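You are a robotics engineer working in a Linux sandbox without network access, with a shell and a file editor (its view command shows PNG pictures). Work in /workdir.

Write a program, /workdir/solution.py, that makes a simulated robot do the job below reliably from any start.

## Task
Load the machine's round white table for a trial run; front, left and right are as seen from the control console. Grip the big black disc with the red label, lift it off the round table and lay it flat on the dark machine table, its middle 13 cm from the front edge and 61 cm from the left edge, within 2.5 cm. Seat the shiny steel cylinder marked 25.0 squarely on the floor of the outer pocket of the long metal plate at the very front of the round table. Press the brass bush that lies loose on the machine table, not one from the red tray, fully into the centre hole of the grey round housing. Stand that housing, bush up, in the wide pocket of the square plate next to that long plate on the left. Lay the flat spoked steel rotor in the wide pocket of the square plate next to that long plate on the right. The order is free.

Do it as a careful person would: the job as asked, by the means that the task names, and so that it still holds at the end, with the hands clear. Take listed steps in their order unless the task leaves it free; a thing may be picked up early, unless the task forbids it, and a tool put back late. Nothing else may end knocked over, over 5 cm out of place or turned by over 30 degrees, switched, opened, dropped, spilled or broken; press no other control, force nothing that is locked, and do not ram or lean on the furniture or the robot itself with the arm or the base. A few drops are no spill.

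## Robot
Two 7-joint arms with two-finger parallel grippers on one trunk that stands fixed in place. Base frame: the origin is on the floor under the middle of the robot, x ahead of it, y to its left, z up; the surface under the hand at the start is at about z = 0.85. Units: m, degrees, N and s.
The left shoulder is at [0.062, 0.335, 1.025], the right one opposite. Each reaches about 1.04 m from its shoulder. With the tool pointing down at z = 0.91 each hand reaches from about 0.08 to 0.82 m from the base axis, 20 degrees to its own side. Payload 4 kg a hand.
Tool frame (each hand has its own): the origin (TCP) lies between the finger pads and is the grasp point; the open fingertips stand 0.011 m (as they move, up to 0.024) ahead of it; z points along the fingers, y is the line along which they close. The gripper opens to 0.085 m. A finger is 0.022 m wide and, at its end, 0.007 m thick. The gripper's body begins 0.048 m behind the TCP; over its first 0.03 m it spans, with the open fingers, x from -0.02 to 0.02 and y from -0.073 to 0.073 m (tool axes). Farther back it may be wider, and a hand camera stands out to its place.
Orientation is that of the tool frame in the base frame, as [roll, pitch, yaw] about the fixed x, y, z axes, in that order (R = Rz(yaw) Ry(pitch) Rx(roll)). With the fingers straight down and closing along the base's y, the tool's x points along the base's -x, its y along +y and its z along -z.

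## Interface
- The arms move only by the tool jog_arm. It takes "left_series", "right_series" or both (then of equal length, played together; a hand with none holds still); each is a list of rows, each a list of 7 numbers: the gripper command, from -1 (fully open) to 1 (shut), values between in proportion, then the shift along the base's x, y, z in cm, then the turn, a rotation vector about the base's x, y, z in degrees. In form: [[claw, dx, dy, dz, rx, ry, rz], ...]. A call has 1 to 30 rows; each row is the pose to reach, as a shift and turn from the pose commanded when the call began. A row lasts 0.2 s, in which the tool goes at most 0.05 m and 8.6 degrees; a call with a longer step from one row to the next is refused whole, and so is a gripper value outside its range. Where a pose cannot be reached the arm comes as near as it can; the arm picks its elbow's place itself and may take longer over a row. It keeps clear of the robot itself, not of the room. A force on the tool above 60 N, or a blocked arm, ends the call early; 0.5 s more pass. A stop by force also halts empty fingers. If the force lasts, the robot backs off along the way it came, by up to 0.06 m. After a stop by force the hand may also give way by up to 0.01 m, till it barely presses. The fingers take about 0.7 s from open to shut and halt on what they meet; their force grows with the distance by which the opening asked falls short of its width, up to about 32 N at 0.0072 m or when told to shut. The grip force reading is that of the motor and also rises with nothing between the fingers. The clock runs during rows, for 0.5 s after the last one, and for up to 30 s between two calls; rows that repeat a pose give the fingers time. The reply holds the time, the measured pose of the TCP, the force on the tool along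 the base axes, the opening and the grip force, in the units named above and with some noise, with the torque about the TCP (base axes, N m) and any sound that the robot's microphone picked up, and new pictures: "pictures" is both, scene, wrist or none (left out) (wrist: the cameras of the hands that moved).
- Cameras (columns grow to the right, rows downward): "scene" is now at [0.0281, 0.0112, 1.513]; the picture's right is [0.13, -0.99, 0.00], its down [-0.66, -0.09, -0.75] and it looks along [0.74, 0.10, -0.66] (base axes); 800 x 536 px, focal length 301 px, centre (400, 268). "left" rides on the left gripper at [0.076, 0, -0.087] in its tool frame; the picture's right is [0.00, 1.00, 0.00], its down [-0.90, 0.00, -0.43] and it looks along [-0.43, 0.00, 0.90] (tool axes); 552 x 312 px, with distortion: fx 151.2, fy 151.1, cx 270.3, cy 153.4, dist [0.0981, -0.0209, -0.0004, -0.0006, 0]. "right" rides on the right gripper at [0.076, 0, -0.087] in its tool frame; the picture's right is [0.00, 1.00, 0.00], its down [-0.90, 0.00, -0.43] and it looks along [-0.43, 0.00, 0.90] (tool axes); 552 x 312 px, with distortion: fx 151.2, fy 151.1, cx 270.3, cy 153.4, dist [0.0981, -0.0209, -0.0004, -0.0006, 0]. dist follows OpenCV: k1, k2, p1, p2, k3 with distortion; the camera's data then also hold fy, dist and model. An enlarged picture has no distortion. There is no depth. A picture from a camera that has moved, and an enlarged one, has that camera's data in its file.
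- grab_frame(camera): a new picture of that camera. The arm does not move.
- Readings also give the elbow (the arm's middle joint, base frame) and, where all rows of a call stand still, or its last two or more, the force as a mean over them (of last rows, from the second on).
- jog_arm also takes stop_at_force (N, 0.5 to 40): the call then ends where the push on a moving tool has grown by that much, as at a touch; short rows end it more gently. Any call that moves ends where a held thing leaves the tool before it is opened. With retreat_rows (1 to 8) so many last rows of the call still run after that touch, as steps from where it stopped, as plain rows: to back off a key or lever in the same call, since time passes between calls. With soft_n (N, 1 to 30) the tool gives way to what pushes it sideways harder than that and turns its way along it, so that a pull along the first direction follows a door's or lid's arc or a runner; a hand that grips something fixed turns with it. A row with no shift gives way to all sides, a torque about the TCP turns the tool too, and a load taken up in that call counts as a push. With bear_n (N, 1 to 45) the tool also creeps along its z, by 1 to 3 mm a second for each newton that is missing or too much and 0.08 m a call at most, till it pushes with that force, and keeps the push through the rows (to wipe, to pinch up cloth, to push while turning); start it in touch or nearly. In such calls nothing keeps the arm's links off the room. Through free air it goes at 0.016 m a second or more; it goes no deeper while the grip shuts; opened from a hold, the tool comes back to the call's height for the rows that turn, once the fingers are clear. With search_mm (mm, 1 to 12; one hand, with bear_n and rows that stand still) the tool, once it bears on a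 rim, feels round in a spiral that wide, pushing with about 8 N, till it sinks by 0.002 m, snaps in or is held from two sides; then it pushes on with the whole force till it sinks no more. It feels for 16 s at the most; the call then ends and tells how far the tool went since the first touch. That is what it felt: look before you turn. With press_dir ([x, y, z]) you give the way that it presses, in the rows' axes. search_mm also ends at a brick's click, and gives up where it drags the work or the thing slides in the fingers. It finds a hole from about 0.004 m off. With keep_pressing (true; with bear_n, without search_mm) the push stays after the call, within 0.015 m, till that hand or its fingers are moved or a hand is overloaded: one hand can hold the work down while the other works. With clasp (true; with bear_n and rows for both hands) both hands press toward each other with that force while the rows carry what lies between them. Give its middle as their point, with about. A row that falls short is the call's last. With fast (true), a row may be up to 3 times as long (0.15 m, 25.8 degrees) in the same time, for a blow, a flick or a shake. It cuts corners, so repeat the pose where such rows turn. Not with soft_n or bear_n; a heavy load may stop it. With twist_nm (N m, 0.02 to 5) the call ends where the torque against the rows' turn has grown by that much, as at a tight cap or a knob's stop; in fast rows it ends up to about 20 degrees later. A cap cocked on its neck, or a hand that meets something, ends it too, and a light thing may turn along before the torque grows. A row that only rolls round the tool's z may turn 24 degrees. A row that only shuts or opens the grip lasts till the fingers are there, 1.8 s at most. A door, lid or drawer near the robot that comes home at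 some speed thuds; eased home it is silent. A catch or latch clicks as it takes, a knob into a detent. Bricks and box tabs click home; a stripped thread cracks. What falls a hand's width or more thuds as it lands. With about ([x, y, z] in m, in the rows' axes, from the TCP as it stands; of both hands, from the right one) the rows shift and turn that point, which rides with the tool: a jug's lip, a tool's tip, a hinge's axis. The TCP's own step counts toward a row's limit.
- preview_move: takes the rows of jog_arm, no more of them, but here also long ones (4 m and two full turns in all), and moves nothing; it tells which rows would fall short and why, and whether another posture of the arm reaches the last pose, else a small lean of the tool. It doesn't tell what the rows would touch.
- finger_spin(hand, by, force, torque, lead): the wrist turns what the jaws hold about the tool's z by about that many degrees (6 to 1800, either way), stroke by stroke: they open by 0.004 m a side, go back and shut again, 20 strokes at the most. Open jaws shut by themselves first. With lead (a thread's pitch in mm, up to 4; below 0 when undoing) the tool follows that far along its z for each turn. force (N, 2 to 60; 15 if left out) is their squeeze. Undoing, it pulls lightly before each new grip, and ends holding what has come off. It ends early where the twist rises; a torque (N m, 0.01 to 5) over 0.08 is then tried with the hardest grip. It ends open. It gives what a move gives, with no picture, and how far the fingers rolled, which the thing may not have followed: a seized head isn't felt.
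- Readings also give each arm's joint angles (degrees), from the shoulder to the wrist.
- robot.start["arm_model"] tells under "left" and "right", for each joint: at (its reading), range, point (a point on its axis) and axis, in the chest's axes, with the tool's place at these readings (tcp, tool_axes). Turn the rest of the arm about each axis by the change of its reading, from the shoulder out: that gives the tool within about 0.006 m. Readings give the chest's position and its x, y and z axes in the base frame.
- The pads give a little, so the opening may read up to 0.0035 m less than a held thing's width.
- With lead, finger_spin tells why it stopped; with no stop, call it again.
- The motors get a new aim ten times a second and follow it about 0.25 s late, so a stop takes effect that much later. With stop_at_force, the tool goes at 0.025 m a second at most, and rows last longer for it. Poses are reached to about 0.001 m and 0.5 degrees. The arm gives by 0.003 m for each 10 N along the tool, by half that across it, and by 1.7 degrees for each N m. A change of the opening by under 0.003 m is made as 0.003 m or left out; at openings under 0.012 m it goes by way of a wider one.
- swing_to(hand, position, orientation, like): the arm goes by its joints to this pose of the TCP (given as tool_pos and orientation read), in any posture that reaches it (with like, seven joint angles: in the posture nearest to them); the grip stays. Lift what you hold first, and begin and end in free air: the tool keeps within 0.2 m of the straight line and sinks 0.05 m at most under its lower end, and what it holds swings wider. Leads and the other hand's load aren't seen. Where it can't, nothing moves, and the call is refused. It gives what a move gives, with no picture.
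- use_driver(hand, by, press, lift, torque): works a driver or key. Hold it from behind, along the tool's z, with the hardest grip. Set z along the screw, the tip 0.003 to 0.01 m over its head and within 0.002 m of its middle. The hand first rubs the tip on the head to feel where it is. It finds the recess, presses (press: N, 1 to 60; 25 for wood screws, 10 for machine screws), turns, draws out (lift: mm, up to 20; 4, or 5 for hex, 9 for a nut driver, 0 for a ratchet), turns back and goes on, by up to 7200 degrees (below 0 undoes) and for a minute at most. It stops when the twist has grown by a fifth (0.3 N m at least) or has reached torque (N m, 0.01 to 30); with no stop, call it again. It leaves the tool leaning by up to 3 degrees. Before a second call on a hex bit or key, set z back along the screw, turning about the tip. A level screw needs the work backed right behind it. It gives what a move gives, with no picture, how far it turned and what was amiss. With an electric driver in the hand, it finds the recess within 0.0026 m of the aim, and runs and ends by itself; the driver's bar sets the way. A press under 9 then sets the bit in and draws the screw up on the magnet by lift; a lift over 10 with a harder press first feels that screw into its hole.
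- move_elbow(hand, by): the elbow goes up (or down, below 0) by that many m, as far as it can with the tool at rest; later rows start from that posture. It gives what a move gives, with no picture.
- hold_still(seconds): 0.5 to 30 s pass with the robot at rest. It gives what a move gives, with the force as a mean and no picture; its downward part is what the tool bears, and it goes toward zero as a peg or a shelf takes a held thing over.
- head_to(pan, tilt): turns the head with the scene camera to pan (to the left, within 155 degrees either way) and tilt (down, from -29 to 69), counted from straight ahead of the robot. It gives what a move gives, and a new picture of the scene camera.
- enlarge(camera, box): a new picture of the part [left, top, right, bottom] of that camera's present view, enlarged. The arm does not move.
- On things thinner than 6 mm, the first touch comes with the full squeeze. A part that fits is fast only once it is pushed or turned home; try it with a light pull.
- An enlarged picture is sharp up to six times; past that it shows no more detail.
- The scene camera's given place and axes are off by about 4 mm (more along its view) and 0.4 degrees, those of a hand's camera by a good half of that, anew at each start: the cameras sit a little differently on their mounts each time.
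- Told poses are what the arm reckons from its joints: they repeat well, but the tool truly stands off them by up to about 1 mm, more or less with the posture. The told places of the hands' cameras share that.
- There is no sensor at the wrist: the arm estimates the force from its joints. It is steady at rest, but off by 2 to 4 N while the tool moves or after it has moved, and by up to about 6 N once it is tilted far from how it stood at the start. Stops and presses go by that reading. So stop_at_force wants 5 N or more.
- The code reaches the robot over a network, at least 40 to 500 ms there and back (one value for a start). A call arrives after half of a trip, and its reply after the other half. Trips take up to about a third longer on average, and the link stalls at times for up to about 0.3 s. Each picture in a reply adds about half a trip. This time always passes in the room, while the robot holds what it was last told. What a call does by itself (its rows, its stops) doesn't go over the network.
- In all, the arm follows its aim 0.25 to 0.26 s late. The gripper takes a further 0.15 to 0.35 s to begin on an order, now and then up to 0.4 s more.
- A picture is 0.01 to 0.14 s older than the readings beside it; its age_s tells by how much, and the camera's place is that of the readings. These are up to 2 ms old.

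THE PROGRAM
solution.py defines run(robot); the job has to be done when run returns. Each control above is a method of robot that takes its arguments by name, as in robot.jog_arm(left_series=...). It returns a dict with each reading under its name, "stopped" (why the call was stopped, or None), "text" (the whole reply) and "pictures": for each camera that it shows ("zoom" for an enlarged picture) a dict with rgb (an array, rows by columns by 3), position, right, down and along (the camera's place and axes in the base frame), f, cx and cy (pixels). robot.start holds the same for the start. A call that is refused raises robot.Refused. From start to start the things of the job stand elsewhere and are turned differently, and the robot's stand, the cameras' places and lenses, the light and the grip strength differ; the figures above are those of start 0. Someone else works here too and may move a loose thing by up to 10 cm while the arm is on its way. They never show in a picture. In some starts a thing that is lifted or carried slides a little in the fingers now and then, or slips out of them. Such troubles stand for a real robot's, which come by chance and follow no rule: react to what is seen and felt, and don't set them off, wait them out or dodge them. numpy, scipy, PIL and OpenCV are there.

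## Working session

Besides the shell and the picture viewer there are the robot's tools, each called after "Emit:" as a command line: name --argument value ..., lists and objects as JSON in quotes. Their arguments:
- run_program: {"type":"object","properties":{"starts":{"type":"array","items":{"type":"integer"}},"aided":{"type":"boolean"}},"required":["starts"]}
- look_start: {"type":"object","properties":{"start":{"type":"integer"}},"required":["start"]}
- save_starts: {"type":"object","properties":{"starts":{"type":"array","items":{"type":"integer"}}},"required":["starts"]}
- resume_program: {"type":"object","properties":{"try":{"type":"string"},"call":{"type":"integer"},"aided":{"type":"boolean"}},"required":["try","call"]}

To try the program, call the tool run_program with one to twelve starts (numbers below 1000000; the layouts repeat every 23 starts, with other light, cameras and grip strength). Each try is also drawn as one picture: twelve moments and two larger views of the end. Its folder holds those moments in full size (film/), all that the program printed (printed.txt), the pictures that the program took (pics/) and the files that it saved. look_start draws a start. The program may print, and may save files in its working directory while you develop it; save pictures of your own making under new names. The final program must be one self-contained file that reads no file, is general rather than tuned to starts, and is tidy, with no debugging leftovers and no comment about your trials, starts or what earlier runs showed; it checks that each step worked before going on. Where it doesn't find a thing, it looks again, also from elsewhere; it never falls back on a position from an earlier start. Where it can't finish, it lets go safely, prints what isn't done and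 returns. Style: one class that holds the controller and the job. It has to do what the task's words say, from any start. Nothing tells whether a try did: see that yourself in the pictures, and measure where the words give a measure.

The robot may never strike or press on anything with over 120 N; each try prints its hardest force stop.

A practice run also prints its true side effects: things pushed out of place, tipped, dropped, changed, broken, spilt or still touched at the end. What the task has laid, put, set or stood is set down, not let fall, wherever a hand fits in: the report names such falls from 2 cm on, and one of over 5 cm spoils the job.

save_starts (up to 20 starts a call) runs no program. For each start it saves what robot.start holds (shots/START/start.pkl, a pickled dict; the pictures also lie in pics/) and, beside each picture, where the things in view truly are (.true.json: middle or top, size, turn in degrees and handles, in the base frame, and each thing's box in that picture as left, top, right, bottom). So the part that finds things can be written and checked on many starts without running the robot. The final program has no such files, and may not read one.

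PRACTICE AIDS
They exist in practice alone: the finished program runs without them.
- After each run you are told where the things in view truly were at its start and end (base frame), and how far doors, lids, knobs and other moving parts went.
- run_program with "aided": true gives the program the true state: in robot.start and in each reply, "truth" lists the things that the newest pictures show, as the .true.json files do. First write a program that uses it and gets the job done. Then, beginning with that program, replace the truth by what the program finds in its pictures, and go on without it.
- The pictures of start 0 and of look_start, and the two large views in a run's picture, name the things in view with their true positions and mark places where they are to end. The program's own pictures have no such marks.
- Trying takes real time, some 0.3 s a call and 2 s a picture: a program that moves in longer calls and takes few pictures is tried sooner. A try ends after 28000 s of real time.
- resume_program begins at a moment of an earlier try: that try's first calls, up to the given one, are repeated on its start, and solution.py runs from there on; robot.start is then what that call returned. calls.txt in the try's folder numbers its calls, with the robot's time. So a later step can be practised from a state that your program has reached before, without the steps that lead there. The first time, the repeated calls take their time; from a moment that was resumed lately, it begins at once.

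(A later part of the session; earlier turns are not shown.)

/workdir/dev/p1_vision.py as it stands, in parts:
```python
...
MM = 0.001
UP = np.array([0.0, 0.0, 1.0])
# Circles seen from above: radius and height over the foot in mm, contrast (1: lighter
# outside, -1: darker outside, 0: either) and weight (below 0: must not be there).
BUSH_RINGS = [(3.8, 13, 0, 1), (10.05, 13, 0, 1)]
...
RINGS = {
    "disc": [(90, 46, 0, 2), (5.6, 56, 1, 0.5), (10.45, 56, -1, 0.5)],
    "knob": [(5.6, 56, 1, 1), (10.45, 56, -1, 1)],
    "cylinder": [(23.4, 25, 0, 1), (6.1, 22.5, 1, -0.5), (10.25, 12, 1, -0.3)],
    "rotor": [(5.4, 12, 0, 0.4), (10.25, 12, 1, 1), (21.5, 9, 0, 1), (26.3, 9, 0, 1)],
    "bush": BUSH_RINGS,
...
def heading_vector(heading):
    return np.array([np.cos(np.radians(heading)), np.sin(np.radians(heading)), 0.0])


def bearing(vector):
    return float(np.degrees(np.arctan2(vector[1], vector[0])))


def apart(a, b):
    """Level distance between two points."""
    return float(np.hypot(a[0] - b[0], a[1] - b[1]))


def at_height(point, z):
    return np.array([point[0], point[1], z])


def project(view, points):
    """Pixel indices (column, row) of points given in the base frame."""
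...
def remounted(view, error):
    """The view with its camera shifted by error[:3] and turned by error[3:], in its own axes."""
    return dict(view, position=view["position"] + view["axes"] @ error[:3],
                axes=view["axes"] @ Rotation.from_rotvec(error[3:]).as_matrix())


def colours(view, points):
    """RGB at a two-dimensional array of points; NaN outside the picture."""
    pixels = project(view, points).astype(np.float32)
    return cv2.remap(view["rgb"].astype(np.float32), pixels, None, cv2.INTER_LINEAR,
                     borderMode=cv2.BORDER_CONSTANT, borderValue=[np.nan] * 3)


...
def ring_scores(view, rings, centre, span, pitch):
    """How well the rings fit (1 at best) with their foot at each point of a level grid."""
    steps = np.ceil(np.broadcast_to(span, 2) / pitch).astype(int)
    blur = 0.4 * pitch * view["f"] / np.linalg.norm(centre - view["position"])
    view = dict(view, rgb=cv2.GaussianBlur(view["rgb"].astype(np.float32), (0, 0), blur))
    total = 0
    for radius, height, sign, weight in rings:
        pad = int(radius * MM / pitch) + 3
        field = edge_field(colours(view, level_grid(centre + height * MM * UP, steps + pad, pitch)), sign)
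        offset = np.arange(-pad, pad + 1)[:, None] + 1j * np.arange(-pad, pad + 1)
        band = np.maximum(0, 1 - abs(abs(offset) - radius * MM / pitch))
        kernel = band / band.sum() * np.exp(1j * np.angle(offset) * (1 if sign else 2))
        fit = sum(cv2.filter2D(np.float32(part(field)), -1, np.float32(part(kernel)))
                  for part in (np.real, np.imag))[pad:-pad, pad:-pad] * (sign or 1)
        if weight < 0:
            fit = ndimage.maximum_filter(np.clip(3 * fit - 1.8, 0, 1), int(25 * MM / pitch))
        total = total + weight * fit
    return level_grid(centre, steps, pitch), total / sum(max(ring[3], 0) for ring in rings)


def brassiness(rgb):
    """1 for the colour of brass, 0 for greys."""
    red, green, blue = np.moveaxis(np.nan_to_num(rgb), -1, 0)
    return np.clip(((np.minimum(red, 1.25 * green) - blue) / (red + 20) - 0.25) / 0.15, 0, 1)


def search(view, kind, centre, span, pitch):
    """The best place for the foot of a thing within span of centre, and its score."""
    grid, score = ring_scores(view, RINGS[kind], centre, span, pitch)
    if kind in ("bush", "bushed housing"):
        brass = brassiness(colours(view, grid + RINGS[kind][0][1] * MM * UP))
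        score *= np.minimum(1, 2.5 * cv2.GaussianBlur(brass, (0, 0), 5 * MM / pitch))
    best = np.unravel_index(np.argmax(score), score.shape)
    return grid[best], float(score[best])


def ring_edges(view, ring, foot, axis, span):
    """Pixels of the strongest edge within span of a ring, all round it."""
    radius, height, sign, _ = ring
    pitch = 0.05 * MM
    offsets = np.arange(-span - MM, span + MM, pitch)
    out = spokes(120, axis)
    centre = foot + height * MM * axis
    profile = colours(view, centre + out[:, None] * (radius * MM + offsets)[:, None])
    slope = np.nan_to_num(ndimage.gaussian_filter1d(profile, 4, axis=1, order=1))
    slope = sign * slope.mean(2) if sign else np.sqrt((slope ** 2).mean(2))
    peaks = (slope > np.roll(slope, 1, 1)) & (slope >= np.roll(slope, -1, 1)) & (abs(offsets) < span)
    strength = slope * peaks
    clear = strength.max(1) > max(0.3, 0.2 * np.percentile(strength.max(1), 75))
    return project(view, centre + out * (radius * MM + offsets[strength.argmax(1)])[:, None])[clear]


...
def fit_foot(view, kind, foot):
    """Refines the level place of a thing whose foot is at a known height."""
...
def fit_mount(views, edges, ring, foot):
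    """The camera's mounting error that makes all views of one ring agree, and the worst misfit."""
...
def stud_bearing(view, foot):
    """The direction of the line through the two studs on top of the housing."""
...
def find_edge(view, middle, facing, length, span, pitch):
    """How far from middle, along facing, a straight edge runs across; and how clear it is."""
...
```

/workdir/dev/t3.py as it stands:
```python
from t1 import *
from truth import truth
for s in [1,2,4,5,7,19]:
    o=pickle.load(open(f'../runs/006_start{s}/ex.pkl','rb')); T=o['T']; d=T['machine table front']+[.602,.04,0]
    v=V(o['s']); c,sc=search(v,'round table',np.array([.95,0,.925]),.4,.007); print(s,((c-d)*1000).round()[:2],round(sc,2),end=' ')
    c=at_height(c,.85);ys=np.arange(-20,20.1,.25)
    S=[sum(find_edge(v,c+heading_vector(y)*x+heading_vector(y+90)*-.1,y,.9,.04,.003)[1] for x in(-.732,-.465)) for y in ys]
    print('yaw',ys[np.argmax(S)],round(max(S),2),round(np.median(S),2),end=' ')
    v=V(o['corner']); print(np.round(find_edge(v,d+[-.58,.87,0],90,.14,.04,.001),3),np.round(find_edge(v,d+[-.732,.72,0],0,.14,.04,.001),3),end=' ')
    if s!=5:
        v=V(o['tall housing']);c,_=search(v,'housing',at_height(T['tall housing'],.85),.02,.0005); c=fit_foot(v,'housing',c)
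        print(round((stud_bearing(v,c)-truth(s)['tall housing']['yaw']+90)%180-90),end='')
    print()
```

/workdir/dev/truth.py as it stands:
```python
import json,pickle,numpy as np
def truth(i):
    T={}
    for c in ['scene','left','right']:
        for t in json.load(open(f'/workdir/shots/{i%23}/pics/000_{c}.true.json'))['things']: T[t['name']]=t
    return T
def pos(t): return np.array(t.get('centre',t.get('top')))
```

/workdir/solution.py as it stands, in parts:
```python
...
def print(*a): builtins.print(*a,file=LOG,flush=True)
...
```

```bash
cd /workdir/dev; python3 - <<'E'
s=open('p1_vision.py').read()
s=s.replace("""        if weight < 0:
            fit = ndimage.maximum_filter(np.clip(3 * fit - 1.8, 0, 1), int(25 * MM / pitch))
""","")
s=s.replace("sum(max(ring[3], 0) for ring in rings)","sum(ring[3] for ring in rings)")
s=s.replace("[(23.4, 25, 0, 1), (6.1, 22.5, 1, -0.5), (10.25, 12, 1, -0.3)]","[(23.4, 25, 0, 1)]").replace(" and weight (below 0: must not be there)."," and weight.")
a=s.index("def search("); b=s.index("def ring_edges(")
s=s[:a]+'''def lettering(rgb, pitch):
    """1 where a level picture shows dark print on a light label, 0 on holes and plain faces."""
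    light = np.nan_to_num(rgb).mean(2) + 1
    paper = ndimage.maximum_filter(cv2.GaussianBlur(light, (0, 0), 0.5 * MM / pitch), int(6 * MM / pitch))
    ink = ndimage.minimum_filter(light, int(16 * MM / pitch))
    face = ndimage.uniform_filter(light, int(32 * MM / pitch))
    return np.clip((paper / face - 0.55) / 0.25, 0, 1) * np.clip((0.85 - ink / paper) / 0.15, 0, 1)


def search(view, kind, centre, span, pitch, rises=(0,)):
    """The best place for the foot of a thing within span of centre, and its score."""
    found = []
    for rise in rises:
        grid, score = ring_scores(view, RINGS[kind], centre + rise * UP, span, pitch)
        top = colours(view, grid + RINGS[kind][0][1] * MM * UP)
        if kind in ("bush", "bushed housing"):
            score *= np.minimum(1, 2.5 * cv2.GaussianBlur(brassiness(top), (0, 0), 5 * MM / pitch))
        elif kind == "cylinder":
            score *= lettering(top, pitch)
        best = np.unravel_index(np.argmax(score), score.shape)
        found.append((grid[best], float(score[best])))
    return max(found, key=lambda item: item[1])


'''+s[b:]
open('p1_vision.py','w').write(s)
t=open('t3.py').read().replace(".4,.007)",".4,.005,(-.016,-.008,0,.008,.016))"); open('t3.py','w').write(t)
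E
python3 t1.py | grep -E "cyl"; python3 t3.py | cut -c1-40
cat > p2_job.py <<'E'


# The machine, measured from the middle of its round table: x to the back, y to the left.
TABLE_Z = 0.85
ROUND_TABLE_Z = 0.925
PLATE_Z = 0.938
PIN_TOP_Z = 0.966
CONSOLE_TOP_Z = 0.918
BUTTON_TOP_Z = 0.945
FRONT_X, LEFT_Y = -0.732, 0.87
CONSOLE_X = -0.467
LANE_Y = (-0.12, 0.08)  # the stretch of the console without buttons
DISC_FROM_FRONT, DISC_FROM_LEFT = 0.13, 0.61

# Where each part goes: the pocket's model, its distance and bearing from the middle, the
# height of its floor, and the hand's headings at which the fingers pass between the pins.
POCKETS = {
    "cylinder": dict(model="outer pocket", radius=0.268, bearing=180, floor=0.930, headings=(52, -22)),
    "bushed housing": dict(model="wide pocket", radius=0.277, bearing=150, floor=0.929, headings=(-30, 60)),
    "rotor": dict(model="wide pocket", radius=0.277, bearing=-150, floor=0.929, headings=(30, -60)),
}

# In mm: outer radius, height, width between the fingers and the fingertips' height over the foot.
PARTS = {
    "disc": dict(radius=90, height=56, width=22, tips=46.7),
    "cylinder": dict(radius=24, height=25, width=48, tips=11),
    "rotor": dict(radius=27, height=12, width=54, tips=1.5),
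    "bush": dict(radius=10.5, height=13, width=21, tips=5),
    "housing": dict(radius=24, height=30, width=48, tips=11),
    "bushed housing": dict(radius=24, height=30, width=48, tips=11),
}

HANDS = ("left", "right")
SIDE = {"left": 1, "right": -1}
SHOULDER = {hand: np.array([0.06, 0.33 * SIDE[hand], 1.025]) for hand in HANDS}
PARKING = {hand: np.array([0.32, 0.60 * SIDE[hand], 1.12]) for hand in HANDS}
WRIST_TO_TCP = 0.31
STRETCH = (0.265, 0.712)  # from shoulder to wrist, well within the elbow's range
CAMERA_MOUNT = np.array([0.076, 0.0, -0.087])
CAMERA_AXES = np.array([[0.0, 1.0, 0.0], [-0.903, 0.0, -0.43], [-0.43, 0.0, 0.903]]).T
OPEN = 0.085
SEEN = 0.5  # the least ring score that counts as a find
ATTEMPTS = 5


def attitude(heading, lean):
    """Tool axes: fingers down and leaning toward the heading, camera on that side."""
    return Rotation.from_euler("ZY", [heading, -lean], degrees=True).as_matrix() @ np.diag([1.0, -1.0, -1.0])


def stretch(hand, position, heading, lean):
    wrist = position - WRIST_TO_TCP * attitude(heading, lean)[:, 2]
    return np.linalg.norm(wrist - SHOULDER[hand])


def raised_to_reach(hand, position, heading, lean):
    """Close to its shoulder the arm cannot fold enough to reach low down."""
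    while stretch(hand, position, heading, lean) < STRETCH[0]:
        position = position + 2 * MM * UP
    return position


def fingertip(width, lean):
    """How far ahead of the TCP a round part is best held, and how far below it the fingers end."""
    length = 0.024 - 0.057 * (0.996 - np.sqrt(1 - (width / 0.114 - 0.093) ** 2))
    sin, cos = np.sin(np.radians(lean)), np.cos(np.radians(lean))
    return length * sin - np.clip(lean / 3, -5, 5) * MM, length * cos + 8.5 * MM * abs(sin)


def grasp_point(kind, foot, heading, lean):
    ahead, below = fingertip(PARTS[kind]["width"] * MM, lean)
    return foot - ahead * heading_vector(heading) + (PARTS[kind]["tips"] * MM + below) * UP


class Loader:
    """Drives the two arms through the job. A step that goes wrong raises RuntimeError."""

    def __init__(self, robot):
        self.robot = robot
        self.readings = robot.start
        self.aim = {hand: self.measured(hand) for hand in HANDS}
        self.claw = {hand: -1.0 for hand in HANDS}
        self.mount_error = {}
        self.scene = None
        self.middle = None
        self.facing = 0.0
        self.disc_goal = None
        self.pockets = {}
        self.places = {}
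        self.held = None
        self.carrier = None
        self.done = set()

    # ---- Moving ----

    def tcp(self, hand):
        return np.array(self.readings[hand + "_tool_pos"])

    def measured(self, hand):
        """The pose as x, y, z, heading and lean."""
        axes = Rotation.from_euler("xyz", self.readings[hand + "_orientation"], degrees=True).as_matrix()
        return np.array([*self.tcp(hand), bearing([-axes[1, 1], axes[0, 1]]), bearing([-axes[2, 2], axes[2, 0]])])

    def jog(self, hand, poses, **options):
        """Plays the poses as rows and returns why the arm stopped, or None."""
        for first in range(0, len(poses), 30):
            start, rows = self.aim[hand], []
            for pose in poses[first:first + 30]:
                turn = Rotation.from_matrix(attitude(*pose[3:]) @ attitude(*start[3:]).T)
                row = [self.claw[hand], *(100 * (pose - start)[:3]), *turn.as_rotvec(degrees=True)]
                rows.append([float(value) for value in row])
            self.readings = self.robot.jog_arm(**{hand + "_series": rows}, **options)
            stopped = self.readings["stopped"]
            if not stopped and np.linalg.norm(self.tcp(hand) - pose[:3]) > 5 * MM:
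                stopped = "it fell short"
            self.aim[hand] = self.measured(hand) if stopped or "bear_n" in options else pose
            if hand == self.carrier and not self.grips(hand, self.held):
                kind, self.held, self.carrier = self.held, None, None
                self.places[kind] = self.ground_under(self.tcp(hand))
                raise RuntimeError(f"the {kind} slipped out of the fingers")
            if stopped:
                return stopped
        return None

    def line(self, start, end, step):
        count = max(np.linalg.norm((end - start)[:3]) / step, np.linalg.norm((end - start)[3:]) / 5.8, 1)
        return list(np.linspace(start, end, int(np.ceil(count)) + 1)[1:])

    def move(self, hand, position, turn=None, step=0.02):
        """A straight move through free air; turn is the heading and lean to end with."""
        end = np.array([*position, *(self.aim[hand][3:] if turn is None else turn)])
        stopped = self.jog(hand, self.line(self.aim[hand], end, step) + [end])
        if stopped:
            raise RuntimeError(f"the {hand} arm did not get there: {stopped}")

    def rise(self, hand, by, step=0.01):
        self.move(hand, self.aim[hand][:3] + by * UP, step=step)

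    def lower(self, hand, z, step=0.002, force=8):
        """Goes straight down to z, or to a touch, which it reports."""
        end = self.aim[hand].copy()
        end[2] = z
        return self.jog(hand, self.line(self.aim[hand], end, step), stop_at_force=force) is not None

    def settle(self, hand, position):
        """Brings the measured TCP over a place more closely than one move does."""
        self.move(hand, position, step=0.005)
        for _ in range(4):
            if apart(self.tcp(hand), position) < 0.25 * MM:
                break
            self.move(hand, self.aim[hand][:3] + 0.6 * at_height(position - self.tcp(hand), 0))

    def set_fingers(self, hand, width):
        claw = 1 - 2 * min(width, OPEN) / OPEN
        if claw != self.claw[hand]:
            self.claw[hand] = claw
            self.jog(hand, [self.aim[hand]] * 3)

    def grips(self, hand, kind):
        return -4 < self.readings[hand + "_width"] / MM - PARTS[kind]["width"] < 2

    def travel(self, hand, position, heading, lean):
        """Goes to a pose over everything on the way; loads cross the console clear of its buttons."""
        stops = [self.aim[hand], np.array([*position, heading, lean])]
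        loaded = hand == self.carrier
        here, there = (self.to_machine(stop) for stop in stops)
        if loaded and (here[0] < CONSOLE_X + 0.03) != (there[0] < CONSOLE_X + 0.03):
            near, far = sorted((here, there), key=lambda point: point[0])
            gate = self.from_machine(CONSOLE_X - 0.02, np.clip((near[1] + far[1]) / 2, *LANE_Y), 0)
            stops.insert(1, np.array([*gate, *(stops[0][3:] + stops[1][3:]) / 2]))
        stops = [stop * [1, 1, 0, 1, 1] for stop in stops]
        step = 0.02 if loaded else 0.045
        route = [stops[0]] + [pose for a, b in zip(stops, stops[1:]) for pose in self.line(a, b, 0.9 * step)]
        radius = PARTS[self.held]["radius"] * MM + 0.025 if loaded else 0.08
        hang = 0.026 + (PARTS[self.held]["tips"] * MM + 0.010 if loaded else 0.02)
        for pose in route:
            pose[2] = self.skyline(pose, radius) + hang
            pose[:3] = raised_to_reach(hand, pose[:3], *pose[3:])
        if not loaded:
            route[0][2] = max(route[0][2], self.aim[hand][2])
            route[-1][2] = max(route[-1][2], position[2])
        slope = 0.8 if loaded else 0.3
        heights = [max(other[2] - slope * apart(pose, other) for other in route) for pose in route]
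        poses = [self.aim[hand]]
        for pose, z in zip(route + [route[-1]], heights + [position[2]]):
            poses += self.line(poses[-1], np.array([*at_height(pose, z), *pose[3:]]), step)
        stopped = self.jog(hand, poses[1:] + poses[-1:])
        if stopped:
            raise RuntimeError(f"the {hand} arm did not get there: {stopped}")

    def unwind(self, hand):
        """Swings to the parking place in a posture with all joints far from their limits."""
        orientation = Rotation.from_matrix(attitude(0, 10)).as_euler("xyz", degrees=True)
        self.readings = self.robot.swing_to(hand=hand, position=PARKING[hand].tolist(),
                                            orientation=orientation.tolist(), like=[-40, 5, 10, 90, -10, 80, 50])
        self.aim[hand] = self.measured(hand)

    def park(self, hand):
        if np.linalg.norm(self.tcp(hand) - PARKING[hand]) > 0.02:
            self.travel(hand, PARKING[hand], 0, 10)

    def take_over(self, hand):
        """Gives one hand the room and a calibrated camera."""
        self.park("left" if hand == "right" else "right")
        if hand not in self.mount_error:
            self.calibrate(hand)

    # ---- The machine ----

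    def from_machine(self, x, y, z):
        return at_height(self.middle + x * heading_vector(self.facing) + y * heading_vector(self.facing + 90), z)

    def to_machine(self, point):
        offset = at_height(point, 0) - at_height(self.middle, 0)
        return np.array([offset @ heading_vector(self.facing), offset @ heading_vector(self.facing + 90)])

    def ground_under(self, point):
        return at_height(point, PLATE_Z if apart(point, self.middle) < 0.35 else TABLE_Z)

    def skyline(self, point, radius):
        """The height of the highest thing within radius of a place."""
        x, y = self.to_machine(point)
        tops = [TABLE_Z + 0.02]
        if x + radius > CONSOLE_X:
            tops.append(CONSOLE_TOP_Z if y - radius > -0.44 else BUTTON_TOP_Z)
        if np.hypot(x, y) - radius < 0.35:
            tops.append(PIN_TOP_Z)
        return max(tops + [foot[2] + PARTS[kind]["height"] * MM for kind, foot in self.places.items()
                           if apart(point, foot) < radius + PARTS[kind]["radius"] * MM])

    def room_at(self, point, kind):
        """The level distance from a place to the console and to all parts but one."""
        gaps = [apart(point, foot) - PARTS[other]["radius"] * MM
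                for other, foot in self.places.items() if other != kind]
        if point[2] < TABLE_Z + 0.03:
            gaps.append(CONSOLE_X + 0.01 - self.to_machine(point)[0])
        return min(gaps + [1.0])

    def free_spot(self, kind, near):
        """The nearest place on the machine table with room for a part and the fingers."""
        radius = PARTS[kind]["radius"] * MM
        spots = [self.from_machine(x, y, TABLE_Z) for x in FRONT_X + np.array([0.13, 0.16, 0.19])
                 for y in np.arange(-0.45, 0.45, 0.02)]
        if kind != "disc" and self.disc_goal is not None:
            spots = [spot for spot in spots if apart(spot, self.disc_goal) > 0.16]
        return min(spots, key=lambda spot: apart(spot, near) + 50 * max(0, radius + 0.04 - self.room_at(spot, kind)))

    # ---- Looking ----

    def view_of(self, picture, camera=None):
        left, _, right = np.linalg.svd(np.column_stack([picture[key] for key in ("right", "down", "along")]))
        view = dict(picture, position=np.array(picture["position"]), axes=left @ right)
        return remounted(view, self.mount_error.get(camera, np.zeros(6)))

    def turn_head(self, pan, tilt):
        self.scene = self.view_of(self.robot.head_to(pan=pan, tilt=tilt)["pictures"]["scene"])

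    def zoom(self, camera, point, radius):
        """An enlarged picture of everything within radius of a point."""
        view = self.scene
        if camera in HANDS:
            axes = attitude(*self.measured(camera)[3:])
            view = dict(self.robot.start["pictures"][camera], axes=axes @ CAMERA_AXES,
                        position=self.tcp(camera) + axes @ CAMERA_MOUNT)
        size = np.array(view["rgb"].shape[1::-1])
        share = 2 * radius * view["f"] / np.linalg.norm(point - view["position"]) / size[1]
        half = np.clip(share, 1 / 6, 0.9) * size / 2
        centre = np.clip(project(view, point), half, size - half)
        box = [int(round(value)) for value in (*(centre - half), *(centre + half))]
        return self.view_of(self.robot.enlarge(camera=camera, box=box)["pictures"]["zoom"], camera)

    def hover(self, hand, point, distance=0.16, heading=None, lean=18, slant=0):
        """Puts the hand's camera over a point; with slant, it looks back at it by that angle."""
        if heading is None:
            heading = np.clip(bearing(point - SHOULDER[hand]), -50, 50)
        camera = point + distance * (UP + np.tan(np.radians(slant)) * heading_vector(heading))
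        while True:
            position = raised_to_reach(hand, camera - attitude(heading, lean) @ CAMERA_MOUNT, heading, lean)
            if stretch(hand, position, heading, lean) < STRETCH[1] or lean > 45:
                return self.travel(hand, position, heading, lean)
            lean += 2

    def find_machine(self):
        """Finds the round table, and which way the machine faces from its long edges."""
        for pan, tilt in ((-8, 48), (20, 42), (-35, 42)):
            self.turn_head(pan, tilt)
            middle, score = search(self.scene, "round table", at_height(0.95 * heading_vector(pan), ROUND_TABLE_Z),
                                   0.4, 5 * MM, np.arange(-16, 17, 8) * MM)
            if score > 0.4:
                break
        else:
            raise RuntimeError("the round table is not to be seen")
        self.middle = middle
        self.facing = max(np.arange(-25, 25, 0.25), key=lambda facing: sum(
            find_edge(self.scene, at_height(middle + x * heading_vector(facing), TABLE_Z),
                      facing, 1.0, 0.04, 3 * MM)[1] for x in (FRONT_X, CONSOLE_X)))
        for kind, pocket in POCKETS.items():
            self.pockets[kind] = at_height(
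                middle + pocket["radius"] * heading_vector(self.facing + pocket["bearing"]), pocket["floor"])

    def survey(self, kinds):
        """With the hands out of the way, finds parts roughly with the scene camera."""
        for hand in HANDS:
            self.park(hand)
        best = {kind: 0.55 for kind in kinds}
        for x, y, z in [(-0.6, 0.15, TABLE_Z), (-0.6, -0.15, TABLE_Z), (-0.6, -0.45, TABLE_Z), (-0.2, 0, PLATE_Z)]:
            centre = self.from_machine(x, y, z)
            view = self.zoom("scene", centre, 0.18)
            for kind in kinds:
                if z > TABLE_Z and kind != "disc":
                    continue
                foot, score = search(view, kind, centre, (0.145, 0.22), (2 if kind == "disc" else 1) * MM)
                if score > best[kind]:
                    best[kind], self.places[kind] = score, foot

    def inspect(self, hand, kind, guess, heading=None):
        """Looks straight down on a place and returns where the part's foot is, or None."""
        top = RINGS[kind][0][1] * MM * UP
        model = "knob" if kind == "disc" else kind
        self.set_fingers(hand, OPEN)
        for _ in range(3):
            self.hover(hand, guess + top, heading=heading)
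            view = self.zoom(hand, guess + top, 0.05)
            foot, score = search(view, model, guess, 0.03, 0.5 * MM, (-4 * MM, 0, 4 * MM))
            if score < SEEN:
                return None
            foot = fit_foot(view, model, at_height(foot, guess[2]))
            if apart(foot, guess) < 0.012:
                self.last_view = view
                return foot
            guess = foot
        return None

    def locate(self, hand, kind):
        """Finds a part closely: where it was last seen, or else wherever it has got to."""
        for again in (False, True):
            if again or kind not in self.places:
                self.survey(set(self.places) | {kind})
            foot = self.inspect(hand, kind, self.places[kind]) if kind in self.places else None
            if foot is not None:
                self.places[kind] = foot
                return foot
        raise RuntimeError(f"the {kind} is not to be found")

    def calibrate(self, hand):
        """Measures how a hand's camera sits on its mount, from several views of the housing's hole."""
        hole = RINGS["housing"][0]
        foot = self.locate(hand, "housing")
        top, ahead = foot + hole[1] * MM * UP, self.aim[hand][3] / 2
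        views, edges = [], []
        for turn, lean, slant, distance in [(0, 18, 0, 0.28), (70, 18, 0, 0.145), (70, -5, 32, 0.135),
                                            (0, 30, -15, 0.16), (-80, 18, 0, 0.145), (-80, -5, 32, 0.135)]:
            self.hover(hand, top, distance, ahead - SIDE[hand] * turn, lean, slant)
            view = self.zoom(hand, top, 0.03)
            seen, score = search(view, "housing", foot, 0.015, 0.5 * MM, (-4 * MM, 0, 4 * MM))
            if score < SEEN:
                raise RuntimeError("the housing has been moved")
            views.append(view)
            edges.append(ring_edges(view, hole, fit_foot(view, "housing", seen), UP, 0.8 * MM))
        error, foot, misfit = fit_mount(views, edges, hole, foot)
        if misfit > 0.4:
            raise RuntimeError("the views of the housing do not agree")
        self.mount_error[hand] = error
        self.places["housing"] = at_height(foot, TABLE_Z)

    def sight(self, hand, model, guess, span):
        """Finds a thing near a place from where the hand is now."""
        radius = max(ring[0] for ring in RINGS[model]) * MM
        view = self.zoom(hand, guess + RINGS[model][0][1] * MM * UP, radius + span)
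        foot, score = search(view, model, guess, span, 0.4 * MM)
        if score < 0.3:
            raise RuntimeError(f"the {model} is not where it should be")
        return fit_foot(view, model, foot)

    def load_offset(self):
        """From the TCP to the foot of the held part, as the hand's camera sees it now."""
        hand, kind = self.carrier, self.held
        guess = self.tcp(hand) - grasp_point(kind, np.zeros(3), *self.aim[hand][3:])
        guess[2] = self.tcp(hand)[2] - self.hang
        return self.sight(hand, "knob" if kind == "disc" else kind, guess, 0.01) - self.tcp(hand)

    # ---- Handling ----

    def plan_grasp(self, kind, foot, goal, goal_headings, leans):
        """Chooses hand, lean and the headings for picking and placing: in reach, with room for the fingers."""
        plans = []
        half = PARTS[kind]["width"] * MM / 2
        for hand in HANDS:
            for lean in leans:
                def reaches(place, heading, hand=hand, lean=lean):
                    low = grasp_point(kind, place, heading, lean)
                    return (stretch(hand, low, heading, lean) > STRETCH[0]
                            and stretch(hand, low + 0.05 * UP, heading, lean) < STRETCH[1])

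                ends = [heading for heading in goal_headings if reaches(goal, heading)]
                for heading in range(-100, 101, 10):
                    if not ends or not reaches(foot, heading):
                        continue
                    end = min(ends, key=lambda option: abs(option - heading))
                    room = min(self.room_at(foot + along * heading_vector(heading)
                                            + side * across * heading_vector(heading + 90), kind)
                               for along in (-0.02, 0, 0.012) for side in (-1, 1) for across in (half, half + 0.02))
                    cost = (lean + 0.05 * abs(end - heading) + 0.05 * abs(heading) + 3000 * max(0, 0.008 - room)
                            + 6 * (hand == "left"))
                    plans.append((cost, hand, lean, heading, end))
        if not plans:
            raise RuntimeError(f"the {kind} is out of reach")
        return min(plans)[1:]

    def pick(self, kind, goal, goal_headings, leans=range(12, 37, 4)):
        """Grips a part and lifts it. Returns the hand, and its heading and lean for the goal."""
        if kind not in self.places:
            self.survey([kind])
        hand, looker = self.plan_grasp(kind, self.places.get(kind, goal), goal, goal_headings, leans)[0], None
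        for _ in HANDS:
            if hand != looker:
                looker = hand
                self.take_over(hand)
                foot = self.locate(hand, kind)
                hand, lean, heading, end = self.plan_grasp(kind, foot, goal, goal_headings, leans)
        self.take_over(hand)
        part = PARTS[kind]
        grasp = grasp_point(kind, foot, heading, lean)
        self.set_fingers(hand, (part["width"] + 14) * MM)
        self.travel(hand, grasp + (part["height"] - part["tips"] + 8) * MM * UP, heading, lean)
        if apart(self.sight(hand, "knob" if kind == "disc" else kind, foot, 0.01), foot) > 4 * MM:
            raise RuntimeError(f"the {kind} has been moved")
        if kind == "disc":
            self.lower(hand, grasp[2] - 4 * MM)
            self.rise(hand, 0.7 * MM)
        else:
            self.lower(hand, grasp[2], step=0.003)
        if self.tcp(hand)[2] > grasp[2] + 4 * MM:
            raise RuntimeError(f"the fingers met something above the {kind}")
        self.set_fingers(hand, 0)
        if not self.grips(hand, kind):
            raise RuntimeError(f"the fingers missed the {kind}")
        self.held, self.carrier, self.hang = kind, hand, self.tcp(hand)[2] - foot[2]
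        del self.places[kind]
        self.rise(hand, 0.012, step=0.004)
        return hand, end, lean

    def release(self):
        """Opens the fingers a little and takes them up off the part."""
        hand, kind = self.carrier, self.held
        self.held = self.carrier = None
        self.places[kind] = self.ground_under(self.tcp(hand))
        self.set_fingers(hand, (PARTS[kind]["width"] + 9) * MM)
        self.rise(hand, 0.035)

    def set_down(self, goal, heading, lean):
        """Carries the held part to a place on the machine table and stands it there."""
        hand, kind = self.carrier, self.held
        self.travel(hand, grasp_point(kind, goal, heading, lean) + 0.035 * UP, heading, lean)
        seat = goal - self.load_offset()
        self.move(hand, seat + 0.035 * UP)
        if not self.lower(hand, seat[2] + 0.012, step=0.004, force=10):
            self.lower(hand, seat[2] - 0.008, step=0.0015, force=10)
        if self.tcp(hand)[2] > seat[2] + 0.011:
            raise RuntimeError(f"something is in the way of the {kind}")
        self.release()

    def shift_aside(self, kind):
        """Stands a part on a clear, flat place of the machine table."""
        spot = self.free_spot(kind, self.places[kind])
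        _, heading, lean = self.pick(kind, spot, range(-60, 61, 20))
        self.set_down(spot, heading, lean)

    def recover(self):
        """After a mishap: sets down what is held and takes the open hands up."""
        if self.held:
            self.rise(self.carrier, 0.01)
            self.set_down(self.free_spot(self.held, self.tcp(self.carrier)), *self.aim[self.carrier][3:])
        for hand in HANDS:
            if self.tcp(hand)[2] < self.skyline(self.tcp(hand), 0.05) + 0.04:
                self.set_fingers(hand, self.readings[hand + "_width"] + 0.008)
                self.rise(hand, 0.035)

    # ---- The job ----

    def measure_disc_goal(self):
        """Measures the table's left and front edges with the left hand's camera."""
        self.take_over("left")
        shifts = []
        for x, y, facing in ((FRONT_X + 0.15, LEFT_Y, 90), (FRONT_X, LEFT_Y - DISC_FROM_LEFT, 0)):
            middle = self.from_machine(x, y, TABLE_Z)
            for distance, inset in ((0.3, 0.05), (0.25, 0.10), (0.35, 0.02)):
                inward = heading_vector(self.facing + (-90 if facing else 0))
                self.hover("left", middle + inset * inward, distance, heading=self.facing, lean=15)
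                shift, score = find_edge(self.zoom("left", middle, 0.09), middle,
                                         self.facing + facing, 0.14, 0.045, MM)
                if score > 0.4:
                    shifts.append(shift)
                    break
            else:
                raise RuntimeError("the edges of the machine table are not to be seen")
        return self.from_machine(FRONT_X + shifts[1] + DISC_FROM_FRONT, LEFT_Y + shifts[0] - DISC_FROM_LEFT, TABLE_Z)

    def move_disc(self):
        if self.disc_goal is None:
            self.disc_goal = self.measure_disc_goal()
        for kind, foot in list(self.places.items()):
            if kind != "disc" and apart(foot, self.disc_goal) < (100 + PARTS[kind]["radius"]) * MM:
                self.shift_aside(kind)
        hand, heading, lean = self.pick("disc", self.disc_goal, range(-60, 61, 10))
        self.set_down(self.disc_goal, heading, lean)
        if apart(self.locate(hand, "disc"), self.disc_goal) > 0.012:
            raise RuntimeError("the disc lies off its place")

    def load_pocket(self, kind):
        pocket = POCKETS[kind]
        if kind in self.places and self.to_machine(self.places[kind])[0] + PARTS[kind]["radius"] * MM > CONSOLE_X:
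            self.shift_aside(kind)
        hand, heading, lean = self.pick(kind, self.pockets[kind], np.add(pocket["headings"], self.facing))
        short = at_height(self.pockets[kind] - 0.055 * heading_vector(heading), PIN_TOP_Z + 0.01)
        self.travel(hand, grasp_point(kind, short, heading, lean), heading, lean)
        floor = self.pockets[kind] = self.sight(hand, pocket["model"], self.pockets[kind], 0.025)
        seat = floor - self.load_offset()
        self.move(hand, at_height(seat, self.aim[hand][2]))
        self.lower(hand, seat[2] + 0.018, step=0.005)
        self.settle(hand, at_height(seat, self.aim[hand][2]))
        if kind == "rotor":
            self.lower(hand, PLATE_Z + MM + fingertip(PARTS[kind]["width"] * MM, lean)[1], step=0.0015)
        else:
            self.lower(hand, seat[2] - 0.005, step=0.001)
        if kind == "cylinder" and self.tcp(hand)[2] > seat[2] + 2 * MM:
            self.jog(hand, [self.aim[hand]] * 4, bear_n=12, search_mm=3, press_dir=[0, 0, -1])
        self.release()
        self.places[kind] = floor
        foot = self.inspect(hand, kind, floor)
        if foot is None or apart(foot, floor) > (1.5 if kind == "cylinder" else 7) * MM:
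            raise RuntimeError(f"the {kind} is not seated in its pocket")

    def insert_bush(self):
        self.take_over("right")
        housing = self.locate("right", "housing")
        studs = stud_bearing(self.last_view, housing)
        headings = [heading for heading in studs + np.arange(-360, 361, 15)
                    if abs(heading) <= 100 and abs((heading - studs + 90) % 180 - 90) < 20]
        hand, heading, lean = self.pick("bush", housing, headings, leans=(0, 8))
        self.travel(hand, grasp_point("bush", housing + 0.042 * UP, heading, lean), heading, lean)
        housing = self.places["housing"] = self.sight(hand, "housing", housing, 0.01)
        mouth = housing + 22.5 * MM * UP - self.load_offset()
        self.lower(hand, mouth[2] + 0.006, step=0.003)
        self.settle(hand, at_height(mouth, self.aim[hand][2]))
        self.lower(hand, mouth[2] - 0.009, step=0.001)
        if self.tcp(hand)[2] > mouth[2] - 3 * MM:
            self.jog(hand, [self.aim[hand]] * 4, bear_n=12, search_mm=3, press_dir=[0, 0, -1])
        self.release()
        del self.places["bush"]
        self.places["bushed housing"] = self.places.pop("housing")

    def press_bush(self):
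        hand = "right"
        self.take_over(hand)
        foot = self.locate(hand, "bushed housing")
        self.set_fingers(hand, 0)
        home = foot + (29 * MM + fingertip(0, 0)[1]) * UP
        self.travel(hand, home + 0.012 * UP, self.aim[hand][3], 0)
        self.lower(hand, home[2] - 0.004, step=0.001)
        self.jog(hand, [self.aim[hand]] * 15, bear_n=38)
        self.rise(hand, 0.035)

    def work(self):
        for hand in HANDS:
            self.unwind(hand)
        self.find_machine()
        self.survey(["disc", "cylinder", "rotor", "bush", "housing"])
        steps = [
            ("lay the disc on the machine table", self.move_disc),
            ("seat the cylinder", lambda: self.load_pocket("cylinder")),
            ("lay the rotor in its pocket", lambda: self.load_pocket("rotor")),
            ("put the bush into the housing", self.insert_bush),
            ("press the bush home", self.press_bush),
            ("stand the housing in its pocket", lambda: self.load_pocket("bushed housing")),
        ]
        for name, step in steps:
            for _ in range(2):
                try:
                    step()
                    self.done.add(name)
                    break
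                except (RuntimeError, self.robot.Refused) as trouble:
                    print(f"Trying to {name}: {trouble}")
                    self.recover()
        for hand in HANDS:
            self.park(hand)


def run(robot):
    Loader(robot).work()
E
cat > p3_debug.py <<'E'


# ---------------- development only ----------------
import functools, traceback, time as _time
_LOG = open('log.txt', 'w')
_DEPTH = [0]
def _fmt(v):
    if isinstance(v, dict): return 'view'
    if isinstance(v, np.ndarray) and v.size > 10: return 'arr'
    if isinstance(v, np.ndarray) and v.size == 3: return '[' + ' '.join(f'{x*1000:.1f}' for x in v) + ']'
    if isinstance(v, (tuple, list, np.ndarray)): return '(' + ','.join(_fmt(x) for x in v) + ')'
    if isinstance(v, float): return f'{v:.4g}'
    return str(v)
def _log(*a): print('  ' * _DEPTH[0] + ' '.join(map(str, a)), file=_LOG, flush=True)
def _wrap(f, skip=0, enter=False):
    @functools.wraps(f)
    def g(*a, **k):
        head = f.__name__ + ' ' + ' '.join(_fmt(x) for x in a[skip:skip + 3])
        if enter: _log('>', head); _DEPTH[0] += 1
        try: r = f(*a, **k)
        except Exception as e: _log('!!', f.__name__, repr(e)); raise
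        finally:
            if enter: _DEPTH[0] -= 1
        if r is not None or not enter: _log('=', head, '->', _fmt(r))
        return r
    return g
for _n in ['search', 'fit_foot', 'fit_pose', 'fit_mount', 'stud_bearing', 'search_tilted']:
    if _n in globals(): globals()[_n] = _wrap(globals()[_n], 2 if _n == 'fit_mount' else 1)
_QUIET = {'tcp','measured','jog','line','move','rise','lower','set_fingers','grips','travel','from_machine','to_machine','ground_under','skyline','room_at','view_of','zoom','hover','__init__','work','park','take_over','turn_head','on_machine_table','follow','route'}
for _n, _f in list(vars(Loader).items()):
    if callable(_f) and _n not in _QUIET: setattr(Loader, _n, _wrap(_f, 1, True))
class _Proxy:
    def __init__(s, r): s._r = r; s.start = r.start; s.Refused = r.Refused; s.n = 0; s.seen = {}; s.truth(r.start)
    def truth(s, r):
        for t in r.get('truth') or []:
            if t['name'] in ('disc', 'setting master', 'tall housing', 'rotor', 'brass bush') and (t['name'] != 'brass bush' or (t['centre'][1] < .4 and t['centre'][0] < 1)):
                v = (t['centre'], t['tilt'], t['foot_top_z'])
                if s.seen.get(t['name']) != v: s.seen[t['name']] = v; _log('   TRUE', t['name'], *v)
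    def __getattr__(s, name):
        def call(**k):
            r = getattr(s._r, name)(**k); s.n += 1
            h = k.get('hand') or next((h for h in HANDS if h + '_series' in k), None)
            if h and name != 'preview_move':
                opt = {a: b for a, b in k.items() if a in ('stop_at_force', 'bear_n', 'search_mm', 'soft_n')}
                _log(f'#{s.n}', name[:5], h[0], r['time_s'], _fmt(np.array(r[h + '_tool_pos'])), _fmt(r[h + '_orientation']), 'F', _fmt(r[h + '_wrist_force']), 'w', round(r[h + '_width'] * 1000, 1), 'J', _fmt([round(x) for x in r[h + '_joint angles']]), opt or '', ' | '.join(r['text'].split('head pan')[-1].split('\n')[1:])[:110])
            else: _log(f'#{s.n}', name, k.get('camera', ''))
            s.truth(r)
            return r
        return call
_run = run
def run(robot):
    t = _time.process_time()
    try: _run(_Proxy(robot))
    except Exception: _log(traceback.format_exc()); raise
    finally: _log('cpu', _time.process_time() - t)
E
cat > build.sh <<'E'
cd /workdir; if [ "$1" = final ]; then cat dev/p1_vision.py dev/p2_job.py > solution.py; else cat dev/p1_vision.py dev/p2_job.py dev/p3_debug.py $1 > solution.py; fi; python3 -m py_compile solution.py
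E
sh build.sh
```

```text
    cylinder [(0.99, 0.88, 0.99, 8), (0.0, 0.81, 0.76, 81)] [0.95, 0.4, 0.23, 0.49]
    cylinder [(0.98, 0.84, 0.98, 3), (0.38, 0.71, 0.62, 98)] [0.97, 0.39, 0.22, 0.5]
    cylinder [(0.22, 0.7, 0.63, 235), (0.89, 0.74, 0.89, 10)] [0.9, 0.38, 0.25, 0.45]
    cylinder [(0.99, 0.87, 0.99, 7), (0.0, 0.86, 0.71, 191)] 
    cylinder [(0.95, 0.89, 0.95, 6), (0.0, 0.89, 0.57, 267)] [0.95, 0.42, 0.23, 0.53]
    cylinder [(0.95, 0.74, 0.95, 6), (0.0, 0.75, 0.56, 649)] [0.66, 0.41, 0.21, 0.53]
1 [-20.  15.] 0.8 yaw 0.5 1.72 0.58 [0.0
2 [-15.   5.] 0.8 yaw 0.0 1.61 0.61 [0.0
4 [-5. 10.] 0.78 yaw 0.5 1.56 0.63 [0.  
5 [-10. -10.] 0.79 yaw -0.25 1.64 0.62 [
7 [-10.   5.] 0.75 yaw 0.25 1.79 0.58 [-
19 [-10.   0.] 0.73 yaw 0.0 1.69 0.58 [0
```

Emit:
run_program --starts '[0]' --aided true

```text
start 0: the program crashed; ended at 128 s after 54 calls; force stops 0; side effects: master is still touched; picture: runs/008_start0/film.png
truly, at the start (base frame, m): disc middle [0.78, -0.135, 0.967], turned -90.0 degrees; machine table front top [0.398, -0.14, 0.85], turned -90.0 degrees; setting master middle [0.413, -0.113, 0.862], turned -38.0 degrees; first housing nest top [0.732, -0.1, 0.93], turned 180.0 degrees; tall housing middle [0.388, -0.225, 0.865], turned -74.0 degrees; sixth wide nest top [0.76, 0.038, 0.929], turned 150.0 degrees; rotor middle [0.4, -0.525, 0.856], turned -21.0 degrees; first wide nest top [0.76, -0.239, 0.929], turned -150.0 degrees; brass bush middle [0.45, -0.24, 0.856], turned -90.0 degrees; index button middle [0.606, -0.3, 0.911], slid to -0.0 (shut 0.0, open 0.005); ram button middle [0.606, -0.355, 0.911], slid to -0.0 (shut 0.0, open 0.005); gauge button middle [0.606, -0.41, 0.911], slid to -0.0 (shut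 0.0, open 0.005); cycle button middle [0.606, -0.465, 0.911], slid to -0.0 (shut 0.0, open 0.005); reset button middle [0.606, -0.52, 0.911], slid to -0.0 (shut 0.0, open 0.005)
truly, at the end (base frame, m): disc middle [0.78, -0.135, 0.967], turned -90.0 degrees; machine table front top [0.398, -0.14, 0.85], turned -90.0 degrees; setting master middle [0.683, -0.142, 0.998], turned 14.0 degrees; first housing nest top [0.732, -0.1, 0.93], turned 180.0 degrees; tall housing middle [0.388, -0.225, 0.865], turned -74.0 degrees; sixth wide nest top [0.76, 0.038, 0.929], turned 150.0 degrees; rotor middle [0.4, -0.525, 0.856], turned -21.0 degrees; first wide nest top [0.76, -0.239, 0.929], turned -150.0 degrees; index button middle [0.606, -0.3, 0.911], slid to -0.0 (shut 0.0, open 0.005); ram button middle [0.606, -0.355, 0.911], slid to -0.0 (shut 0.0, open 0.005); gauge button middle [0.606, -0.41, 0.911], slid to -0.0 (shut 0.0, open 0.005); brass bush middle [0.45, -0.24, 0.856], turned -90.0 degrees; round table middle [1.0, -0.1, 0.919], turned to 0.0 degrees (shut 0.0, open 360.0); housing middle [0.866, 0.132, 0.943], turned -52.0 degrees; cycle button middle [0.606, -0.465, 0.911], slid to -0.0 (shut 0.0, open 0.005); reject pot middle [0.762, -0.469, 0.885], turned -90.0 degrees
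truly, parts that move: index button slides from 0 (shut) to 5 (open) mm: -0 at the start, -0 to -0 on the way, -0 at the end; ram button slides from 0 (shut) to 5 (open) mm: -0 at the start, -0 to -0 on the way, -0 at the end; gauge button slides from 0 (shut) to 5 (open) mm: -0 at the start, -0 to -0 on the way, -0 at the end; cycle button slides from 0 (shut) to 5 (open) mm: -0 at the start, -0 to -0 on the way, -0 at the end; reset button slides from 0 (shut) to 5 (open) mm: -0 at the start, -0 to -0 on the way, -0 at the end; emergency stop slides from 0 (shut) to 8 (open) mm: 0 at the start, 0 to 0 on the way, 0 at the end; lamp switch turns from 0 (shut) to 90 (open) degrees: 90 at the start, 90 to 90 on the way, 90 at the end; round table turns from 0 (shut) to 360 (open) degrees: 0 at the start, 0 to 0 on the way, 0 at the end
Trying to lay the disc on the machine table: the left arm did not get there: it fell short
Trying to lay the disc on the machine table: the left arm did not get there: it fell short
Trying to seat the cylinder: the right arm did not get there: it fell short
Traceback (most recent call last):
  File "solution.py", line 806, in work
    step()
    ~~~~^^
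  File "solution.py", line 797, in <lambda>
    ("seat the cylinder", lambda: self.load_pocket("cylinder")),
                                  ~~~~~~~~~~~~~~~~^^^^^^^^^^^^
  File "solution.py", line 837, in g
    try: r = f(*a, **k)
             ~^^^^^^^^^
  File "solution.py", line 742, in load_pocket
    self.travel(hand, grasp_point(kind, short, heading, lean), heading, lean)
    ~~~~~~~~~~~^^^^^^^^^^^^^^^^^^^^^^^^^^^^^^^^^^^^^^^^^^^^^^^^^^^^^^^^^^^^^^
  File "solution.py", line 415, in travel
    raise RuntimeError(f"the {hand} arm did not get there: {stopped}")
RuntimeError: the right arm did not get there: it fell short

During handling of the above exception, another exception occurred:

Traceback (most recent call last):
  File "solution.py", line 870, in run
    try: _run(_Proxy(robot))
         ~~~~^^^^^^^^^^^^^^^
  File "solution.py", line 817, in run
    Loader(robot).work()
    ~~~~~~~~~~~~~~~~~~^^
  File "solution.py", line 811, in work
    self.recover()
    ~~~~~~~~~~~~^^
  File "solution.py", line 837, in g
    try: r = f(*a, **k)
             ~^^^^^^^^^
  File "solution.py", line 698, in recover
    self.rise(self.carrier, 0.01)
    ~~~~~~~~~^^^^^^^^^^^^^^^^^^^^
  File "solution.py", line 363, in rise
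    self.move(hand, self.aim[hand][:3] + by * UP, step=step)
    ~~~~~~~~~^^^^^^^^^^^^^^^^^^^^^^^^^^^^^^^^^^^^^^^^^^^^^^^
  File "solution.py", line 360, in move
    raise RuntimeError(f"the {hand} arm did not get there: {stopped}")
RuntimeError: the right arm did not get there: it fell short
```

```bash
cd /workdir; D=$(ls -d runs/*|tail -1); grep -E "fit_mount|jog_a l|swing|TRUE|!!|= (locate|sight|plan)" $D/log.txt | cut -c1-220| sed 's/^ *//'; grep "jog_a r" $D/log.txt | tail -6 | cut -c1-250| sed 's/^ *//'
```

```text
TRUE disc [0.78, -0.135, 0.967] 0 [0.939, 0.995]
TRUE setting master [0.413, -0.113, 0.862] 0 [0.85, 0.875]
TRUE tall housing [0.388, -0.225, 0.865] 0 [0.85, 0.88]
TRUE rotor [0.4, -0.525, 0.856] 0 [0.85, 0.862]
TRUE brass bush [0.45, -0.24, 0.856] 0 [0.85, 0.863]
#1 swing l 5.2 [320.3 599.8 1120.4] (-179.9,-9.9,0.1) F (-0.6,0.1,1.4) w 85.1 J (-36,3,18,91,-9,81,55)  
#2 swing r 12.4 [320.0 -599.9 1120.1] (-179.9,-10.1,0.1) F (1.5,1.1,-0.6) w 85.1 J (-41,3,13,90,-9,80,55)  
#8 jog_a l 23.6 [353.4 -186.3 925.7] (-180,-17.9,-50) F (-0.7,1,0.3) w 85.1 J (40,38,-38,86,38,49,-40)  
= locate left housing -> [386.7 -226.2 850.0]
#10 jog_a l 26.9 [345.2 -206.8 1045.4] (-179.9,-17.9,-25.4) F (0.6,0.9,0.2) w 85.1 J (52,36,-33,64,34,75,-58)  
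#12 jog_a l 31.8 [390.3 -181.0 910.8] (-179.9,-18,-95.1) F (0.1,-1.2,0) w 85.1 J (23,50,-54,79,36,54,17)  
#14 jog_a l 34.6 [386.9 -227.1 927.1] (-179.9,4.8,-95) F (-0.9,1.1,0.6) w 85.1 J (50,62,-44,35,40,96,21)  
#16 jog_a l 39.2 [327.1 -198.6 918.8] (-179.8,-30,-25.1) F (1,0,0.7) w 85.1 J (63,35,-18,94,50,45,-86)  
#18 jog_a l 43.8 [384.9 -215.4 925.3] (180,-44.3,46.4) F (-0.2,1.8,1.6) w 85.1 J (76,77,3,7,39,116,-110)  
!! calibrate RuntimeError('the left arm did not get there: it fell short')
!! measure_disc_goal RuntimeError('the left arm did not get there: it fell short')
!! move_disc RuntimeError('the left arm did not get there: it fell short')
#19 jog_a l 49.0 [358.1 -191.4 926.6] (179.9,-18,-50.2) F (1.5,-0.3,-0.3) w 85.1 J (41,39,-36,85,36,49,-38)  
= locate left housing -> [386.9 -226.6 850.0]
#21 jog_a l 52.4 [346.0 -207.5 1046.4] (179.9,-17.9,-25.2) F (1.3,1.7,1.4) w 85.1 J (52,35,-31,64,32,74,-58)  
#23 jog_a l 57.3 [390.9 -181.5 911.9] (-179.8,-18,-95.2) F (-0.5,-0.7,0.8) w 85.1 J (24,50,-54,79,36,54,17)  
#25 jog_a l 60.0 [387.0 -228.1 928.0] (-179.8,4.9,-95.4) F (0.9,-1,1.9) w 85.1 J (51,62,-43,35,39,96,22)  
#27 jog_a l 64.7 [327.8 -199.6 919.6] (-179.9,-30.1,-25.3) F (0.4,0.8,2.8) w 85.1 J (64,34,-16,94,50,44,-85)  
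#29 jog_a l 69.3 [385.2 -216.5 926.1] (179.9,-44.3,46) F (-0.4,1.4,1.1) w 85.1 J (76,77,5,8,36,115,-110)  
!! calibrate RuntimeError('the left arm did not get there: it fell short')
!! measure_disc_goal RuntimeError('the left arm did not get there: it fell short')
!! move_disc RuntimeError('the left arm did not get there: it fell short')
= plan_grasp cylinder [407.8 -110.2 850.0] [717.8 -97.2 930.0] -> (right,12,0,52)
#30 jog_a l 76.1 [319.8 599.9 1119.7] (-179.9,-9.9,0.3) F (0.3,2,0.7) w 85.1 J (67,-41,67,92,38,94,4)  
= locate right housing -> [392.0 -222.6 850.0]
= fit_mount (6.1,22.5,1,1.5) [392.0 -222.6 850.0] -> ((0.0008637,0.002937,0.001375,-0.0004177,0.003868,-0.01167),[389.5 -224.7 849.7],0.1088)
= locate right cylinder -> [414.4 -112.6 850.0]
= plan_grasp cylinder [414.4 -112.6 850.0] [717.8 -97.2 930.0] -> (right,12,0,52)
= sight right cylinder [414.4 -112.6 850.0] -> [414.5 -113.0 850.0]
TRUE setting master [0.413, -0.113, 0.874] 0 [0.861, 0.886]
TRUE setting master [0.683, -0.142, 0.996] 1 [0.984, 1.009]
!! load_pocket RuntimeError('the right arm did not get there: it fell short')
TRUE setting master [0.683, -0.142, 0.998] 0 [0.985, 1.01]
!! recover RuntimeError('the right arm did not get there: it fell short')
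#48 jog_a r 113.6 [414.2 -112.8 905.1] (179.9,-11.7,-0.2) F (1.5,0.8,0.6) w 62.0 J (-113,-24,-135,114,-18,40,-13)  
#50 jog_a r 116.4 [414.1 -113.1 883.1] (179.9,-11.7,-0.2) F (1.3,-0.1,0) w 62.0 J (-116,-26,-138,116,-20,36,-12) {'stop_at_force': 8} 
#51 jog_a r 118.2 [414.1 -112.9 883.5] (180,-11.8,-0.1) F (1.3,-0.6,-0.1) w 47.5 J (-116,-26,-138,116,-20,36,-12)  
#52 jog_a r 120.0 [414.5 -112.4 895.0] (180,-11.8,-0.2) F (2.2,0.6,-4.8) w 47.5 J (-115,-25,-137,114,-18,38,-13)  
#53 jog_a r 126.6 [683.8 -140.5 1017.4] (179.8,-12.4,51.8) F (0.1,0.6,7.5) w 47.5 J (-154,-46,-141,49,-37,84,55)  
#54 jog_a r 128.0 [683.6 -140.9 1018.8] (-179.8,-11.9,51.6) F (1.8,1.1,-4) w 47.5 J (-155,-46,-141,48,-37,85,55)  
```

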